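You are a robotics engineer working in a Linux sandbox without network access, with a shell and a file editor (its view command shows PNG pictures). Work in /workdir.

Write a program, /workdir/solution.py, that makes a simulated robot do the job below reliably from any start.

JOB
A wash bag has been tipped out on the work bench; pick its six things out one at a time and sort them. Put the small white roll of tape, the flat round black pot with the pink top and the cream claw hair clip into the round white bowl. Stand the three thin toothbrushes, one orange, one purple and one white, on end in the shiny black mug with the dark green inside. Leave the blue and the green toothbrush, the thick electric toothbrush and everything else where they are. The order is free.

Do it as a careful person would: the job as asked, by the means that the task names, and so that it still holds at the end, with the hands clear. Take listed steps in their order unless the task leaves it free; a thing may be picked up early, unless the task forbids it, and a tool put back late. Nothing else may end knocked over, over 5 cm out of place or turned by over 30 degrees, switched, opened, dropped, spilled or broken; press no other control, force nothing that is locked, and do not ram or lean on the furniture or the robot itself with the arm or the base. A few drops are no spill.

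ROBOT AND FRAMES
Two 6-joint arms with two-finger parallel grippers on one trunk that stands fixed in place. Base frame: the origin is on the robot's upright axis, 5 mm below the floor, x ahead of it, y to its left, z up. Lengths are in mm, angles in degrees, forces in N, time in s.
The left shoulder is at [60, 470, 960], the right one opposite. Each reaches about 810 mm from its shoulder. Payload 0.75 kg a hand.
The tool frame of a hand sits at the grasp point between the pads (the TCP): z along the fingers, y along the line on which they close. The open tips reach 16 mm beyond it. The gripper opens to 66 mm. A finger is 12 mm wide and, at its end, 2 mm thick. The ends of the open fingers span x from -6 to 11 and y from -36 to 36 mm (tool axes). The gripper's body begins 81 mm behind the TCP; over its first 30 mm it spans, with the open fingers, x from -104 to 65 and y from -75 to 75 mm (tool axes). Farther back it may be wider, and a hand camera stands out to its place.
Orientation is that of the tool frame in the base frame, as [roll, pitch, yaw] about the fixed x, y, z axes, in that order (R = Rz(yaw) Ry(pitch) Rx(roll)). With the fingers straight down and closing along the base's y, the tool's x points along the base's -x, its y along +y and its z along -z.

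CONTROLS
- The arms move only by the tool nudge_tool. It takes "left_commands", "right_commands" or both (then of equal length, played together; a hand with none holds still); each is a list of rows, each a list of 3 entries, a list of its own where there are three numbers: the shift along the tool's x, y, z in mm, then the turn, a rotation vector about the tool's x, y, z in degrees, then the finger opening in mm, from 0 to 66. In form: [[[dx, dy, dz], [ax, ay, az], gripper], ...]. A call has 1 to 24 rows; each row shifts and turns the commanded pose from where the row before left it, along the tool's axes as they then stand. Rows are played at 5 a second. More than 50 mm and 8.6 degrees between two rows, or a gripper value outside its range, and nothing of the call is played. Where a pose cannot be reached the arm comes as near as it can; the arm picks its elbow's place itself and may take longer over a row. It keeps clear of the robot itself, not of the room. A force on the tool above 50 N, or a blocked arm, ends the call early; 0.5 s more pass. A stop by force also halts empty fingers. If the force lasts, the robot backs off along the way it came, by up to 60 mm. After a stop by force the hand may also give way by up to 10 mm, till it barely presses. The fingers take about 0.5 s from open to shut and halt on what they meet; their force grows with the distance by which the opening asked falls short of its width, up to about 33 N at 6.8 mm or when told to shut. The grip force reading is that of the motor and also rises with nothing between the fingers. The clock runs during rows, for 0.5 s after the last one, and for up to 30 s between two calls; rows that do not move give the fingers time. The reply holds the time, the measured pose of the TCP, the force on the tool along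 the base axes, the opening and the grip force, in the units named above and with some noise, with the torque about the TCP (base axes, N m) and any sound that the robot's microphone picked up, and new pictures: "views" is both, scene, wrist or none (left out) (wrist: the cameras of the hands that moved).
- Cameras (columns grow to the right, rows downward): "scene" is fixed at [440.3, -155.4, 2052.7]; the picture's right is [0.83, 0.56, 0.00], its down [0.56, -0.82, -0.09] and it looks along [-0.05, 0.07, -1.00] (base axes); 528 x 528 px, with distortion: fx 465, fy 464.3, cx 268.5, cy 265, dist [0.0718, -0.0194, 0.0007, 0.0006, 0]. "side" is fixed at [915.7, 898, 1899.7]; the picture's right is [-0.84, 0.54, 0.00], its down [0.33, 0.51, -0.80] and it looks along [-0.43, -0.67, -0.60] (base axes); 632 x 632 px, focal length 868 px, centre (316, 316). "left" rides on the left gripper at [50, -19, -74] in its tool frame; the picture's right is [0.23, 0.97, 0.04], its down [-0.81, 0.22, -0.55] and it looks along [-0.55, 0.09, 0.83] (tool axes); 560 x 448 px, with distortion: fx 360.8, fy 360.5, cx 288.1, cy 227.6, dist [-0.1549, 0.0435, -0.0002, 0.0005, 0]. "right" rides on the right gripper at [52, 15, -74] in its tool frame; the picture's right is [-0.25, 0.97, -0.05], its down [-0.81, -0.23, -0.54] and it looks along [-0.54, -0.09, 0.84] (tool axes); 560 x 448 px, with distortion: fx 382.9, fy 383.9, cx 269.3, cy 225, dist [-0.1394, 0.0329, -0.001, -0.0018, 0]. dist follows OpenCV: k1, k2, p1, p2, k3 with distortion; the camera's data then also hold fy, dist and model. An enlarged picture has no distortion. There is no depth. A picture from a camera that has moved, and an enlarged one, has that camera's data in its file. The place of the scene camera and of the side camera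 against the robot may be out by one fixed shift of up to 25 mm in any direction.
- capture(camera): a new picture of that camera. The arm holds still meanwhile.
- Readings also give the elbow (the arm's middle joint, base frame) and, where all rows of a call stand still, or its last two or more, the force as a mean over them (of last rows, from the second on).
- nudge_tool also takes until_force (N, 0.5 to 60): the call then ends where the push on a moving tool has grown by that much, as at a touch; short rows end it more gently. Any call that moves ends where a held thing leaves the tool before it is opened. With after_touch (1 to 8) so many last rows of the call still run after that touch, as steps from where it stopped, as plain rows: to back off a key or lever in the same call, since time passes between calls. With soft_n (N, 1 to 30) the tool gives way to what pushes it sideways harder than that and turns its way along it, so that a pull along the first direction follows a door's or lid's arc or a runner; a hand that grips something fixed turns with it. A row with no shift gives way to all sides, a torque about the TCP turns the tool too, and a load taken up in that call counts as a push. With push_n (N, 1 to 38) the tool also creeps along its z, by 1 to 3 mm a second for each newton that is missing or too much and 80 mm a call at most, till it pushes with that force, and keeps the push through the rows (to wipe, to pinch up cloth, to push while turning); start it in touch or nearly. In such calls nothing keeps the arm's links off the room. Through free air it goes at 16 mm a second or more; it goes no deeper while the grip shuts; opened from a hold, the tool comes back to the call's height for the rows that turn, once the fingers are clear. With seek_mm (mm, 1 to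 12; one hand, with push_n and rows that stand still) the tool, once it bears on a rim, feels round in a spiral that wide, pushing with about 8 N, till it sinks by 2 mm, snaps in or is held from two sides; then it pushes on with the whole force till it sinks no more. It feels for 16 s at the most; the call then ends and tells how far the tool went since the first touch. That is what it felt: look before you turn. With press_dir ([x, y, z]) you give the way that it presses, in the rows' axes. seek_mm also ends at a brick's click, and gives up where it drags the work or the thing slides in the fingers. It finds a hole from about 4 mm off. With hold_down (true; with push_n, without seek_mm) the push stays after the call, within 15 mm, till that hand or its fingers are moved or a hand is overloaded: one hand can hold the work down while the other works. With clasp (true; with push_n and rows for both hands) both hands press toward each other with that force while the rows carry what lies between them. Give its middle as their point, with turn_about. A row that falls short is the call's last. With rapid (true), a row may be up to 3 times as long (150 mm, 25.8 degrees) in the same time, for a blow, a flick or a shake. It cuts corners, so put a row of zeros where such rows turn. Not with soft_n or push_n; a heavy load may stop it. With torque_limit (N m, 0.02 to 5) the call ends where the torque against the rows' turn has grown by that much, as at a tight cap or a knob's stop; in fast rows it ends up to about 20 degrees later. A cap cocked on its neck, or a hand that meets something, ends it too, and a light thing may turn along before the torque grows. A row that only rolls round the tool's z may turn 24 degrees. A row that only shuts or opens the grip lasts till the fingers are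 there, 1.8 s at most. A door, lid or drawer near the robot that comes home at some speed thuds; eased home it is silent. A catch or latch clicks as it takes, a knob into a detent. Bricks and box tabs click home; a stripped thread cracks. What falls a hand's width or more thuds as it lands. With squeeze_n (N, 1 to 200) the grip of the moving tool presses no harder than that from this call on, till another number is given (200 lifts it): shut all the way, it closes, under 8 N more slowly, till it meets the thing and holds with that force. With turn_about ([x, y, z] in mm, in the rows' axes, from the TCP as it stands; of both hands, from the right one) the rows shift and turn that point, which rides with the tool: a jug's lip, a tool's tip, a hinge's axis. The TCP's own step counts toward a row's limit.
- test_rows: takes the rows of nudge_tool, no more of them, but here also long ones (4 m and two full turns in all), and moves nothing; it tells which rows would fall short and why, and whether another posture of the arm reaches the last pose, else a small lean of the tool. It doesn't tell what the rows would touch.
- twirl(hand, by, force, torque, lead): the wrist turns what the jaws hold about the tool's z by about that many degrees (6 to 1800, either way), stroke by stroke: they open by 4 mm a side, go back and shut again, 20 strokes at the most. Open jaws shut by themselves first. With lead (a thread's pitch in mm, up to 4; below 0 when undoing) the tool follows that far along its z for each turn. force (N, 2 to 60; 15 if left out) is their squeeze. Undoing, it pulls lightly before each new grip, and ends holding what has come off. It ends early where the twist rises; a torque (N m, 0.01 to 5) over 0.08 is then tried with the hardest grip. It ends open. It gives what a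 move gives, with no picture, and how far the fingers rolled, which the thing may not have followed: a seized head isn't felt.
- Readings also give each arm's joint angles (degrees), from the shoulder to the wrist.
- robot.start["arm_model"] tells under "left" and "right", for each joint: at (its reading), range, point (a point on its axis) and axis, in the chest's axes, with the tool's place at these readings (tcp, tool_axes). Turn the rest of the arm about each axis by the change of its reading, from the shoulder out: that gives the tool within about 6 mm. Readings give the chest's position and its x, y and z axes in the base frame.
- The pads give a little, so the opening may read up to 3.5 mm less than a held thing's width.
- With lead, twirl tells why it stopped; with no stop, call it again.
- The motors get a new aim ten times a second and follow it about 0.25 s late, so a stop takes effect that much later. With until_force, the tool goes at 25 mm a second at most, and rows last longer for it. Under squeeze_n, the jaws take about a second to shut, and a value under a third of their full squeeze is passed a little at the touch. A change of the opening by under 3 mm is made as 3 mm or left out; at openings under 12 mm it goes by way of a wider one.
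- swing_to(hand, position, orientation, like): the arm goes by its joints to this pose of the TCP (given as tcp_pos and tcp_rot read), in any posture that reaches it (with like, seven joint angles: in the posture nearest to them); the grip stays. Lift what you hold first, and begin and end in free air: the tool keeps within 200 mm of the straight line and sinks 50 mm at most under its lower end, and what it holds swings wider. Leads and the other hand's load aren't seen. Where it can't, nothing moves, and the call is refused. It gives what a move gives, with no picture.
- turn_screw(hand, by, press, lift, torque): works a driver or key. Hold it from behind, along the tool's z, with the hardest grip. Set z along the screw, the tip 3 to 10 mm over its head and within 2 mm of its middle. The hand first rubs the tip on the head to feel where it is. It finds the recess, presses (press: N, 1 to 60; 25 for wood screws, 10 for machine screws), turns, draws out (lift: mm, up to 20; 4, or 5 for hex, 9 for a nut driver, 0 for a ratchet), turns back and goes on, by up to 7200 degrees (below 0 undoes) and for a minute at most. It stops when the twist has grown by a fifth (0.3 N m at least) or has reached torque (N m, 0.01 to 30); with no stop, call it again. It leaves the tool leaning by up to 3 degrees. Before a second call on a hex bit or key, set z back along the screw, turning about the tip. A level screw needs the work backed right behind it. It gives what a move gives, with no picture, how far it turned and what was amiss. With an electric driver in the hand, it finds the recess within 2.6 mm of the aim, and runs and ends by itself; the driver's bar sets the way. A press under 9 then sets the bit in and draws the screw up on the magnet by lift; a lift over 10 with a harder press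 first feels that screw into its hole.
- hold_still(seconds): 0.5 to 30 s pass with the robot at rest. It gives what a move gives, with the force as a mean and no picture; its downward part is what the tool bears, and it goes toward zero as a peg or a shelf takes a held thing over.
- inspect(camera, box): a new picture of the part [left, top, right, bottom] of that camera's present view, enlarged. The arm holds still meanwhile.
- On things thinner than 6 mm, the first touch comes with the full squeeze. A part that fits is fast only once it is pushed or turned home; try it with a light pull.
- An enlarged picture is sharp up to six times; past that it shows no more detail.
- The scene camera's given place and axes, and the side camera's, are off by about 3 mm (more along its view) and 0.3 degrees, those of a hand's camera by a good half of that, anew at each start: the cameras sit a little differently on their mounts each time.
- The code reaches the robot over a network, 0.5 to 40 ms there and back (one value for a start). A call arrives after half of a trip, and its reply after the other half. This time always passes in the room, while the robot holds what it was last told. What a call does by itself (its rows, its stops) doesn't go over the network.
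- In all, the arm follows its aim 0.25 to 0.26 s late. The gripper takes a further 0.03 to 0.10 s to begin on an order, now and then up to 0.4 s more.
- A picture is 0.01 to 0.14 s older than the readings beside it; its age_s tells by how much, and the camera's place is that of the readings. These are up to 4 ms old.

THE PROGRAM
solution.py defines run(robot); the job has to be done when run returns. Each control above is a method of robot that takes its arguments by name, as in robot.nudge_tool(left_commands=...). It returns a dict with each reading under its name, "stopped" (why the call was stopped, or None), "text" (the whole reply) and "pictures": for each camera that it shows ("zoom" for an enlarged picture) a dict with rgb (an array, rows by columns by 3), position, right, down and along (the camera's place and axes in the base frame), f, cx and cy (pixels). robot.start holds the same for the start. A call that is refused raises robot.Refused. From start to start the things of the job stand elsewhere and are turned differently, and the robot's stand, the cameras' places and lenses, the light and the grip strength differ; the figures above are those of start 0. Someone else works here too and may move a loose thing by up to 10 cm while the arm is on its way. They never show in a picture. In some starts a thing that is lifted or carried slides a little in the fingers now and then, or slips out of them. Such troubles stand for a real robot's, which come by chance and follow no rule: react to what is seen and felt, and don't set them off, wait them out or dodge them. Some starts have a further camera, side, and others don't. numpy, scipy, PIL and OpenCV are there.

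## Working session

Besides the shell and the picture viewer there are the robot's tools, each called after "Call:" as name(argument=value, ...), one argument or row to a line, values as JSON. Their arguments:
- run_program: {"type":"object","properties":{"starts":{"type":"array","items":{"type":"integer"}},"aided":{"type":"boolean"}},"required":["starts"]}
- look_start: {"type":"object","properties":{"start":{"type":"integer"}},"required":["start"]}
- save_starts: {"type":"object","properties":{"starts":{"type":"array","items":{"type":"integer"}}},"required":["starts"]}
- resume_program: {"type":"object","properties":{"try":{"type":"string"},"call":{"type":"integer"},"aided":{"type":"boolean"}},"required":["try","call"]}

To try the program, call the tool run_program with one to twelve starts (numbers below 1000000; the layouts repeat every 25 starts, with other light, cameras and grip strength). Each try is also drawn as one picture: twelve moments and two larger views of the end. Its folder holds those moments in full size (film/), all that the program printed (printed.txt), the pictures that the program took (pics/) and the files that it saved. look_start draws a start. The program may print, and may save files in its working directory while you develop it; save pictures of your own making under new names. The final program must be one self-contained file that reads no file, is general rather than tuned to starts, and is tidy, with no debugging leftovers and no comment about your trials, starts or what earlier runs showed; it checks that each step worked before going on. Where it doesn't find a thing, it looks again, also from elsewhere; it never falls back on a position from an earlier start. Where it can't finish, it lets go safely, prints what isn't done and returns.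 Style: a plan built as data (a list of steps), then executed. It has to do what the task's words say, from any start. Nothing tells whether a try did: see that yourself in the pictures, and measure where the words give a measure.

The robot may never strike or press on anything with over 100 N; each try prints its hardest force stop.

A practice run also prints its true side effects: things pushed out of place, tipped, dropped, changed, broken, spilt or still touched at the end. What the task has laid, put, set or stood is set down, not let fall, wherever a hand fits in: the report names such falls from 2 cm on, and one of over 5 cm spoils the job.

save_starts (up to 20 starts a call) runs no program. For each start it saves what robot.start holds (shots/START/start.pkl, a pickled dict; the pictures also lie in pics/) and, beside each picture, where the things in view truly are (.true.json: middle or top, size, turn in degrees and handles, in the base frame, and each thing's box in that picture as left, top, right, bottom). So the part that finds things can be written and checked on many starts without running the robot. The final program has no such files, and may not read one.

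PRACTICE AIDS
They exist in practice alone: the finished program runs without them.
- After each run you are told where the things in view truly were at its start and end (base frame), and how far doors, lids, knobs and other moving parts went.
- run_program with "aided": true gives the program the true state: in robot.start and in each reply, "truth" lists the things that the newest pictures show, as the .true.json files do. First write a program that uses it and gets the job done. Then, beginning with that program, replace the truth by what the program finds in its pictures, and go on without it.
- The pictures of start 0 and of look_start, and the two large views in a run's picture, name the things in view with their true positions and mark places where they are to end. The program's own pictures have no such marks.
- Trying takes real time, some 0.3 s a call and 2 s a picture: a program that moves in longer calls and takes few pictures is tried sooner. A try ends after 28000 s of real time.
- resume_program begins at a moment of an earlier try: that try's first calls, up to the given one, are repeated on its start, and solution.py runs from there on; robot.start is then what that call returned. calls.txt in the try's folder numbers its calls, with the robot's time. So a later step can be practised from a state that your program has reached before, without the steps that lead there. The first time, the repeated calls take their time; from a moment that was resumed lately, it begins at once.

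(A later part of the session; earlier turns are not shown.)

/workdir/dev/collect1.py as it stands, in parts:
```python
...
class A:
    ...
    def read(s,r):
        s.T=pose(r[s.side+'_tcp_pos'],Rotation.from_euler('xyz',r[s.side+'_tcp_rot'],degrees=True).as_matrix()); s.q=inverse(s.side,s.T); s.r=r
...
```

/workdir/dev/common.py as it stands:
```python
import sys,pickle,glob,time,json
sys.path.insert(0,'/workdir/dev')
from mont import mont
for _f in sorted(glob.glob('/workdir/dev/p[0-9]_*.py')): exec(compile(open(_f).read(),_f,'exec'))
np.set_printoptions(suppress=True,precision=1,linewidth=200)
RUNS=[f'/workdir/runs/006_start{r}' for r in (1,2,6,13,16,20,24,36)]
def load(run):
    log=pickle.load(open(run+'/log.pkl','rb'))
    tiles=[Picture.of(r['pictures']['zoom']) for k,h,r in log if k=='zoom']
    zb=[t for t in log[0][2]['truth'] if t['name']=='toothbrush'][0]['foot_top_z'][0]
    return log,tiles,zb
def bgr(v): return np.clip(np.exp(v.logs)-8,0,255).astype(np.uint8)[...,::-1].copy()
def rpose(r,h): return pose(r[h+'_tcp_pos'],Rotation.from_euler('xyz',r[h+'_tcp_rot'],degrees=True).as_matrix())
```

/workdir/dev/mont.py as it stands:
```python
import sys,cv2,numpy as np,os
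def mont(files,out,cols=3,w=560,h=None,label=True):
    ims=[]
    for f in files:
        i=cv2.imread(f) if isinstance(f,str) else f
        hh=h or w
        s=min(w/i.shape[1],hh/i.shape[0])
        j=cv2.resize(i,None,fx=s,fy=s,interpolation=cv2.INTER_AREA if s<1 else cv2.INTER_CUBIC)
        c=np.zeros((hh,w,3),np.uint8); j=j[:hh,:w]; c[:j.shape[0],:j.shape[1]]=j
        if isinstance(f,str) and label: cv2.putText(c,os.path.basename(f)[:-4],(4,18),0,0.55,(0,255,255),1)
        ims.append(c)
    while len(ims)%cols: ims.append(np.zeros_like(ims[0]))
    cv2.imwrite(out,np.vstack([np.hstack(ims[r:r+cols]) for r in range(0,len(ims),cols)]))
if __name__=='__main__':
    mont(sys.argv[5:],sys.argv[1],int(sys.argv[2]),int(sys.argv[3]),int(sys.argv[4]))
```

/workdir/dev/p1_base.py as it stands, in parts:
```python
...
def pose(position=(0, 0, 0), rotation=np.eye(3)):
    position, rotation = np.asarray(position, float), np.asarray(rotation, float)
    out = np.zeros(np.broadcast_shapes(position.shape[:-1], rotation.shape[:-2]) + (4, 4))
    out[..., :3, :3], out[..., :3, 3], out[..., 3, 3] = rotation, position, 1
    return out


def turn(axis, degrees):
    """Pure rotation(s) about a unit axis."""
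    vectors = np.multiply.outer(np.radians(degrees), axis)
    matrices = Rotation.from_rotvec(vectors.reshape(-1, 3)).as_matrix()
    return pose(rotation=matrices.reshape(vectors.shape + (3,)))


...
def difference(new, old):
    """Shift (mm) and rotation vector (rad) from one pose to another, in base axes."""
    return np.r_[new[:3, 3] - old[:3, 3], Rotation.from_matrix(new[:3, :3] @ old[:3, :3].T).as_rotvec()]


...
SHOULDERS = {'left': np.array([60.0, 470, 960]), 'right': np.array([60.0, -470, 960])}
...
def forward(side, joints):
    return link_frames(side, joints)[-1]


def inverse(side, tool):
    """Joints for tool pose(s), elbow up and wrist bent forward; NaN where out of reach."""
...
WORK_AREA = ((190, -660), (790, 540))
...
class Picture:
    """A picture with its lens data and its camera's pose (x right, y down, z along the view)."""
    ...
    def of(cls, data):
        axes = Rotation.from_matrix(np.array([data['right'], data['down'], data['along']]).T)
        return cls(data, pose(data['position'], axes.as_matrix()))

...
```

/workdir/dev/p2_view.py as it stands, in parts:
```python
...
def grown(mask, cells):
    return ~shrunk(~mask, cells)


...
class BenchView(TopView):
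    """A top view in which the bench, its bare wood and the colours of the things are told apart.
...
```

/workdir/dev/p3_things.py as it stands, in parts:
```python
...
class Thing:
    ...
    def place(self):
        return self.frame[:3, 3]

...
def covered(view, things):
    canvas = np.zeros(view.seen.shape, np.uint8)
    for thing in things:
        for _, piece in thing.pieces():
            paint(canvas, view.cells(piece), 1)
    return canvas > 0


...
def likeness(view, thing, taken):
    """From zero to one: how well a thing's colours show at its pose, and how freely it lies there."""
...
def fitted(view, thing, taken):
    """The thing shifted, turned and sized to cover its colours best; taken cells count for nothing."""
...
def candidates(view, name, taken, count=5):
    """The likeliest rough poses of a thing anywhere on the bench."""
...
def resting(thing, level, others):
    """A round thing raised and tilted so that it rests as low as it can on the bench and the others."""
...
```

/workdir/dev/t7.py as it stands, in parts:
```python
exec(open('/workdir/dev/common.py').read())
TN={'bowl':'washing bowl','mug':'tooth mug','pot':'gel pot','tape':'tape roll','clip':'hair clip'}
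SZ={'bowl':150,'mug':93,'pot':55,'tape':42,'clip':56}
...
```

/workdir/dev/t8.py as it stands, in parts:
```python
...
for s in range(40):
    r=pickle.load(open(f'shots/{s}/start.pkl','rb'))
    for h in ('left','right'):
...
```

```bash
cd /workdir
cat > dev/t11.py <<'EOF'
exec(open('/workdir/dev/common.py').read())
SIG=np.array([0.8,0.3,0.3,2.5,2,2,12,12,12]); NO=np.r_[1,1,1,np.radians([.2]*3)]
allr=[]
for run in RUNS:
    log,tiles,zb=load(run); eye=tiles[0].eye
    obs=[(h,inverse(h,rpose(r,h)),f,mt,c) for h,r,c,f,mt,I in pickle.load(open(run+'/reg2.pkl','rb')) if c>0.45]
    def res(x,obs):
        P={'left':x[:9]*SIG,'right':x[9:18]*SIG}; out=[]
        for h,q,f,mt,c in obs:
            seen=pose(eye+(f[:3,3]-eye)*(1+x[18]*0.05),f[:3,:3])@np.linalg.inv(mt)
            out.append(difference(seen,pose(P[h][6:])@forward(h,q+P[h][:6]))/NO)
        return np.r_[np.ravel(out),x]
    r=least_squares(res,np.zeros(19),args=(obs,),loss='soft_l1',f_scale=2)
    R=r.fun[:-19].reshape(-1,6)
    sub=[o for h in SHOULDERS for o in [o for o in obs if o[0]==h][:3]]
    r2=least_squares(res,np.zeros(19),args=(sub,),loss='soft_l1',f_scale=2); R2=res(r2.x,obs)[:-19].reshape(-1,6)
    print(run[-7:],'scale %.1f%% (%.1f%%)'%(r.x[18]*5,r2.x[18]*5),r.x[:9]*SIG,r.x[9:18]*SIG,'rms',np.sqrt((R**2).mean(0)),'from3',np.abs(R2).max(0)[:3])
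    allr+=[np.r_[o[1],o[4],x[:3]@turn(Z,o[1][0])[:3,:3],x[3:]@turn(Z,o[1][0])[:3,:3]] for o,x in zip(obs,R)]
A=np.array(allr)
for lo,hi in ((30,50),(50,60),(60,80),(80,100),(100,130)):
    m=(A[:,2]>lo)&(A[:,2]<=hi); print(lo,hi,m.sum(),A[m,7:].mean(0),A[m,7:].std(0))
print(A[np.abs(A[:,7:10]).max(1)>3])
EOF
OMP_NUM_THREADS=1 python3 dev/t11.py
```

```text
_start1 scale -0.9% (-1.0%) [ 0.1 -0.4 -0.1 -2.  -1.8  0.7 -0.7 -6.7  6.8] [ -0.6  -0.    0.1   2.4   1.2   0.3   6.9 -16.3   9.6] rms [0.6 0.5 0.5 0.6 0.6 0.4] from3 [1.6 1.  1.8]
_start2 scale -2.0% (-2.3%) [ 1.5 -0.  -0.1 -5.1 -0.9  1.4 -7.5 14.6 24.7] [-0.4  0.1 -0.2  1.3  0.2  2.2 -6.5  5.8 22.9] rms [0.5 1.9 0.5 0.4 0.7 0.4] from3 [2.3 7.  1.6]
_start6 scale -1.0% (-1.1%) [ 0.3  0.  -0.1 -0.8  0.4 -1.8 -0.9 -4.8 14.4] [ 0.1  0.1  0.2  0.5 -1.7 -1.7 -5.2 -9.3 16.6] rms [0.5 0.7 0.4 0.3 0.4 0.3] from3 [1.9 2.2 0.9]
start13 scale -1.4% (-1.3%) [-0.4  0.4 -0.2  2.1 -0.3 -0.8 -0.5 -7.  15.3] [ 1.5  0.2 -0.1 -5.1 -0.4  0.2 -0.1  0.5 15. ] rms [1.1 2.  2.6 1.2 1.8 1.6] from3 [ 4.7  4.8 10.2]
start16 scale -0.6% (0.2%) [ 0.6 -0.3 -0.2 -2.8 -0.3 -4.4 -5.4  6.8  7.9] [0. 0. 0. 0. 0. 0. 0. 0. 0.] rms [2.  1.3 2.3 3.8 1.7 0.3] from3 [4.1 2.6 3.6]
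start20 scale -1.4% (-1.5%) [ 0.2 -0.  -0.2 -0.9  0.6 -1.7  1.3 -8.6 13.1] [  1.   -0.1   0.2  -2.8   1.6   1.3   6.2 -10.4  14.9] rms [0.7 0.8 0.4 0.9 0.7 0.4] from3 [2.4 1.8 1.2]
start24 scale -1.3% (-1.4%) [-0.5 -0.1 -0.1  0.8  1.7 -2.  10.3 10.7 12.7] [-0.   0.   0.1 -0.3 -0.7  0.7 -0.8  9.5 13.2] rms [0.4 0.6 0.3 0.5 0.4 0.4] from3 [1.8 1.8 0.7]
start36 scale -0.9% (-0.9%) [ 0.6 -0.2 -0.  -3.   4.1 -2.7 24.4  1.4  9.2] [ 0.3 -0.2 -0.4  0.3 -1.8 -0.5 -0.2 -5.4  8.2] rms [0.7 0.7 0.6 0.9 0.5 0.5] from3 [2.  1.9 1.4]
30 50 21 [-0.5  0.3 -0.   0.  -0.1  0. ] [1.1 0.8 0.4 0.5 0.5 0.4]
50 60 23 [-0.1 -0.1 -0.4 -0.  -0.   0.1] [0.6 0.9 0.4 0.4 0.4 0.5]
60 80 27 [-0.1 -0.4  0.1  0.3 -0.  -0. ] [1.1 1.2 1.  1.7 0.6 0.4]
80 100 30 [ 0.4  0.3  0.4 -0.2  0.2 -0.3] [0.8 1.2 1.8 0.8 1.6 1.1]
100 130 13 [ 0.   0.2  0.3 -0.2  0.2 -0.1] [0.5 0.7 0.6 0.9 0.4 0.5]
[[-56.   42.4  44.    0.5  65.7  -0.3   0.6  -5.    3.5   0.9  -0.2   0.5   0.7]
 [ 48.7  18.6  89.4  -0.5  38.7   0.4   0.5   1.9   6.    9.9   2.4   7.6  -6.2]
 [ 48.8  33.3  63.5  -0.2  74.    0.1   0.6  -3.3  -2.6   0.6   0.6   0.3   0.2]
 [-25.1   8.1  74.5   0.4  93.9  60.1   0.5  -1.2  -2.6   4.5   8.2   0.2   0.1]]
```

```bash
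cd /workdir && cat > dev/t12.py <<'EOF'
exec(open('/workdir/dev/common.py').read())
TN={'bowl':'washing bowl','mug':'tooth mug','pot':'gel pot','tape':'tape roll','clip':'hair clip'}
SZ={'bowl':150,'mug':93,'pot':55,'tape':42,'clip':56}
def test(tag,pics,truth):
    zb=min(t['foot_top_z'][0] for t in truth if t['name'] in('toothbrush','gel pot','washing bowl'))
    v=BenchView(pics,zb,WORK_AREA); taken=np.zeros(v.seen.shape,np.float32); out=[]; F={}
    for name in SHAPES:
        C=[fitted(v,c,taken) for c in candidates(v,name,taken,3)]
        S=[likeness(v,c,taken) for c in C]; b=C[int(np.argmax(S))]; F[name]=b
        if max(S)>0.45: taken[grown(covered(v,[b]),1)]=1
        tr=min([t for t in truth if t['name']==TN.get(name,'toothbrush')] or [dict(centre=[0,0,0],size=[0])],key=lambda t:np.linalg.norm(t['centre'][:2]-b.place[:2]))
        S2=[s for s,c in zip(S,C) if np.linalg.norm(c.place-b.place)>25]+[0]
        out.append((name[:2],max(S),max(S2),b.place[:2]-tr['centre'][:2],b.scale*SZ.get(name,184)-tr['size'][0],tr))
    sc=np.linalg.norm(F['bowl'].place-F['mug'].place)/np.linalg.norm(np.subtract(out[0][5]['centre'],out[1][5]['centre'])[:2])-1
    tp=resting(F['tape'],zb,[F[b] for b in BRUSHES]); tr=out[3][5]
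    print(tag,'%.1f%%'%(sc*100),' '.join('%s%s%.0f/%.0f(%.0f)'%('!'*int(np.linalg.norm(o[3])>32),o[0],o[1]*100,o[2]*100,o[4]) for o in out),'tz %.0f/%.0f'%(tp.place[2]+tp.height/2-zb,tr['centre'][2]-zb))
if sys.argv[1]=='a':
  for run in RUNS:
    log,tiles,zb=load(run); test(run[-7:],tiles,log[0][2]['truth'])
for s in ((1,2,6,13,16,20,24) if sys.argv[1]=='a' else (0,3,4,5,7,8,9,10,11,12,14,15,17,18,19)):
    r=pickle.load(open(f'shots/{s}/start.pkl','rb'))
    test(s,[Picture.of(r['pictures']['scene'])],json.load(open(f'shots/{s}/pics/000_scene.true.json'))['things'])
EOF
export OMP_NUM_THREADS=1; python3 dev/t12.py a > /tmp/a.txt 2>&1 & python3 dev/t12.py b > /tmp/b.txt 2>&1; wait; cat /tmp/a.txt /tmp/b.txt
```

```text
_start1 0.4% bo97/0(-0) mu96/0(-2) po83/0(-1) ta91/17(-1) or76/15(-13) pu77/0(-6) wh86/0(-3) cl79/35(-1) tz 13/13
_start2 1.9% bo99/0(2) mu87/0(0) po80/0(-0) ta88/23(-0) or78/27(-8) pu71/0(-2) wh82/0(-2) cl79/35(-0) tz 17/18
_start6 1.1% bo99/0(2) mu94/0(-1) po84/0(-1) ta90/35(-1) or68/0(-14) pu87/22(-1) wh86/0(-1) cl72/38(-1) tz 13/16
start13 1.0% bo99/0(1) mu94/0(-1) po82/0(-1) ta89/17(-0) or78/0(-1) pu84/0(-0) wh82/0(-4) cl77/38(-1) tz 13/13
start16 1.6% bo99/0(2) mu94/0(-0) po82/0(-0) ta87/32(-1) or71/18(-13) pu63/13(-6) wh73/0(-5) cl74/27(-1) tz 18/18
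start20 1.8% bo99/0(2) mu88/0(-3) po74/0(-1) ta78/14(-1) or80/0(-3) pu89/11(0) wh83/0(-1) cl82/50(-0) tz 8/13
start24 1.4% bo91/0(0) mu91/0(-2) po73/22(-1) ta90/19(-1) or61/0(-12) pu86/0(-1) wh84/0(-7) cl75/60(-1) tz 14/14
start36 1.0% bo99/0(0) mu96/0(-3) po83/0(-1) ta96/31(-1) or68/0(-12) pu80/11(-6) wh82/0(-4) cl73/56(-1) tz 15/16
1 0.5% bo85/0(0) mu96/0(-3) po67/0(-2) ta88/15(-1) or72/17(-11) pu77/0(-4) wh87/0(-1) cl80/43(-1) tz 13/13
2 2.0% bo98/0(3) mu90/0(-1) po56/0(-0) ta78/35(0) or71/24(-11) pu69/0(-3) wh79/0(-0) cl72/33(-1) tz 17/18
6 1.1% bo99/0(3) mu94/0(-2) po56/0(-2) ta86/30(1) or61/37(-17) pu85/23(-2) wh78/0(5) !cl55/38(-9) tz 17/16
13 1.1% bo98/0(2) mu83/0(-3) po48/0(-1) ta88/16(-0) or67/18(-7) pu79/0(-3) wh77/0(-1) cl79/40(-1) tz 13/13
16 1.7% bo98/0(3) mu92/0(-2) po45/0(-1) ta84/31(-1) or52/20(-41) pu44/0(-12) wh60/19(-16) cl55/38(-2) tz 17/18
20 1.6% bo98/0(5) mu88/36(-3) po49/0(-1) ta71/40(0) or72/24(-5) pu84/0(5) wh75/27(14) cl84/50(1) tz 8/13
24 1.3% bo88/0(1) mu88/15(-4) po47/0(-2) ta87/14(-2) or52/15(-17) pu84/0(-3) wh85/0(-2) cl68/55(-6) tz 13/14
0 0.9% bo98/0(2) mu95/0(-3) po63/0(-2) ta86/34(-0) or77/0(-0) pu86/40(-2) wh84/0(-1) cl86/41(0) tz 9/14
3 1.8% bo98/36(4) mu95/0(-3) po46/0(1) ta73/30(0) or70/11(-3) pu86/0(-1) wh83/0(9) cl83/24(2) tz 17/14
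4 1.8% bo99/0(3) mu91/25(-1) po73/0(-0) ta87/16(0) or71/22(-2) pu79/0(1) wh84/0(4) cl83/38(-0) tz 17/16
5 1.7% bo26/0(21) mu96/0(-4) po63/0(-1) ta93/30(-0) or72/0(-0) pu87/0(0) wh88/0(2) cl85/22(1) tz 18/18
7 1.1% bo97/0(5) mu94/0(-4) po46/0(-0) ta74/41(2) or61/24(-2) pu78/0(4) wh75/0(17) cl85/31(1) tz 18/18
8 1.5% bo98/0(2) mu93/0(-4) po74/0(-1) ta91/35(-0) or84/14(4) pu78/34(-1) wh87/0(1) cl89/54(1) tz 17/17
9 1.0% bo94/0(2) mu95/0(-3) po74/0(-0) ta72/14(2) or71/18(-8) pu76/29(-0) wh82/0(1) !cl55/45(-12) tz 18/16
10 2.0% bo99/0(4) mu81/0(-5) po67/0(-0) ta89/38(1) or76/0(4) pu85/29(5) wh89/0(4) cl90/54(1) tz 18/18
11 1.2% bo92/0(0) mu96/0(-2) po80/0(-0) ta96/31(-1) or76/0(0) pu89/24(0) wh89/0(-0) cl82/57(1) tz 15/16
12 1.1% bo95/0(2) mu93/0(-4) po57/0(0) ta85/19(0) or78/0(5) pu73/0(3) wh87/0(2) cl66/26(-1) tz 18/18
14 -1.3% bo50/0(-15) mu94/26(-2) po65/0(-1) ta75/25(0) or61/22(-13) pu73/24(-2) wh82/0(-1) cl84/39(3) tz 18/19
15 1.6% bo99/0(4) mu92/0(-2) po64/0(-0) ta65/22(3) or67/29(-3) pu72/44(-2) wh75/0(-1) cl81/54(-1) tz 18/16
17 2.2% bo98/0(3) mu94/58(-2) po80/0(-1) ta94/35(-0) or73/22(5) pu89/30(4) wh86/0(6) cl79/50(0) tz 16/16
18 0.9% bo98/0(3) mu92/0(-3) po43/0(-1) ta75/26(0) or75/0(0) pu75/25(-3) wh83/0(0) cl71/56(-0) tz 18/18
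19 2.6% bo95/0(3) mu97/0(-3) po69/0(0) ta87/28(-1) or67/30(-2) pu71/24(2) wh85/0(3) cl83/52(1) tz 17/17
```

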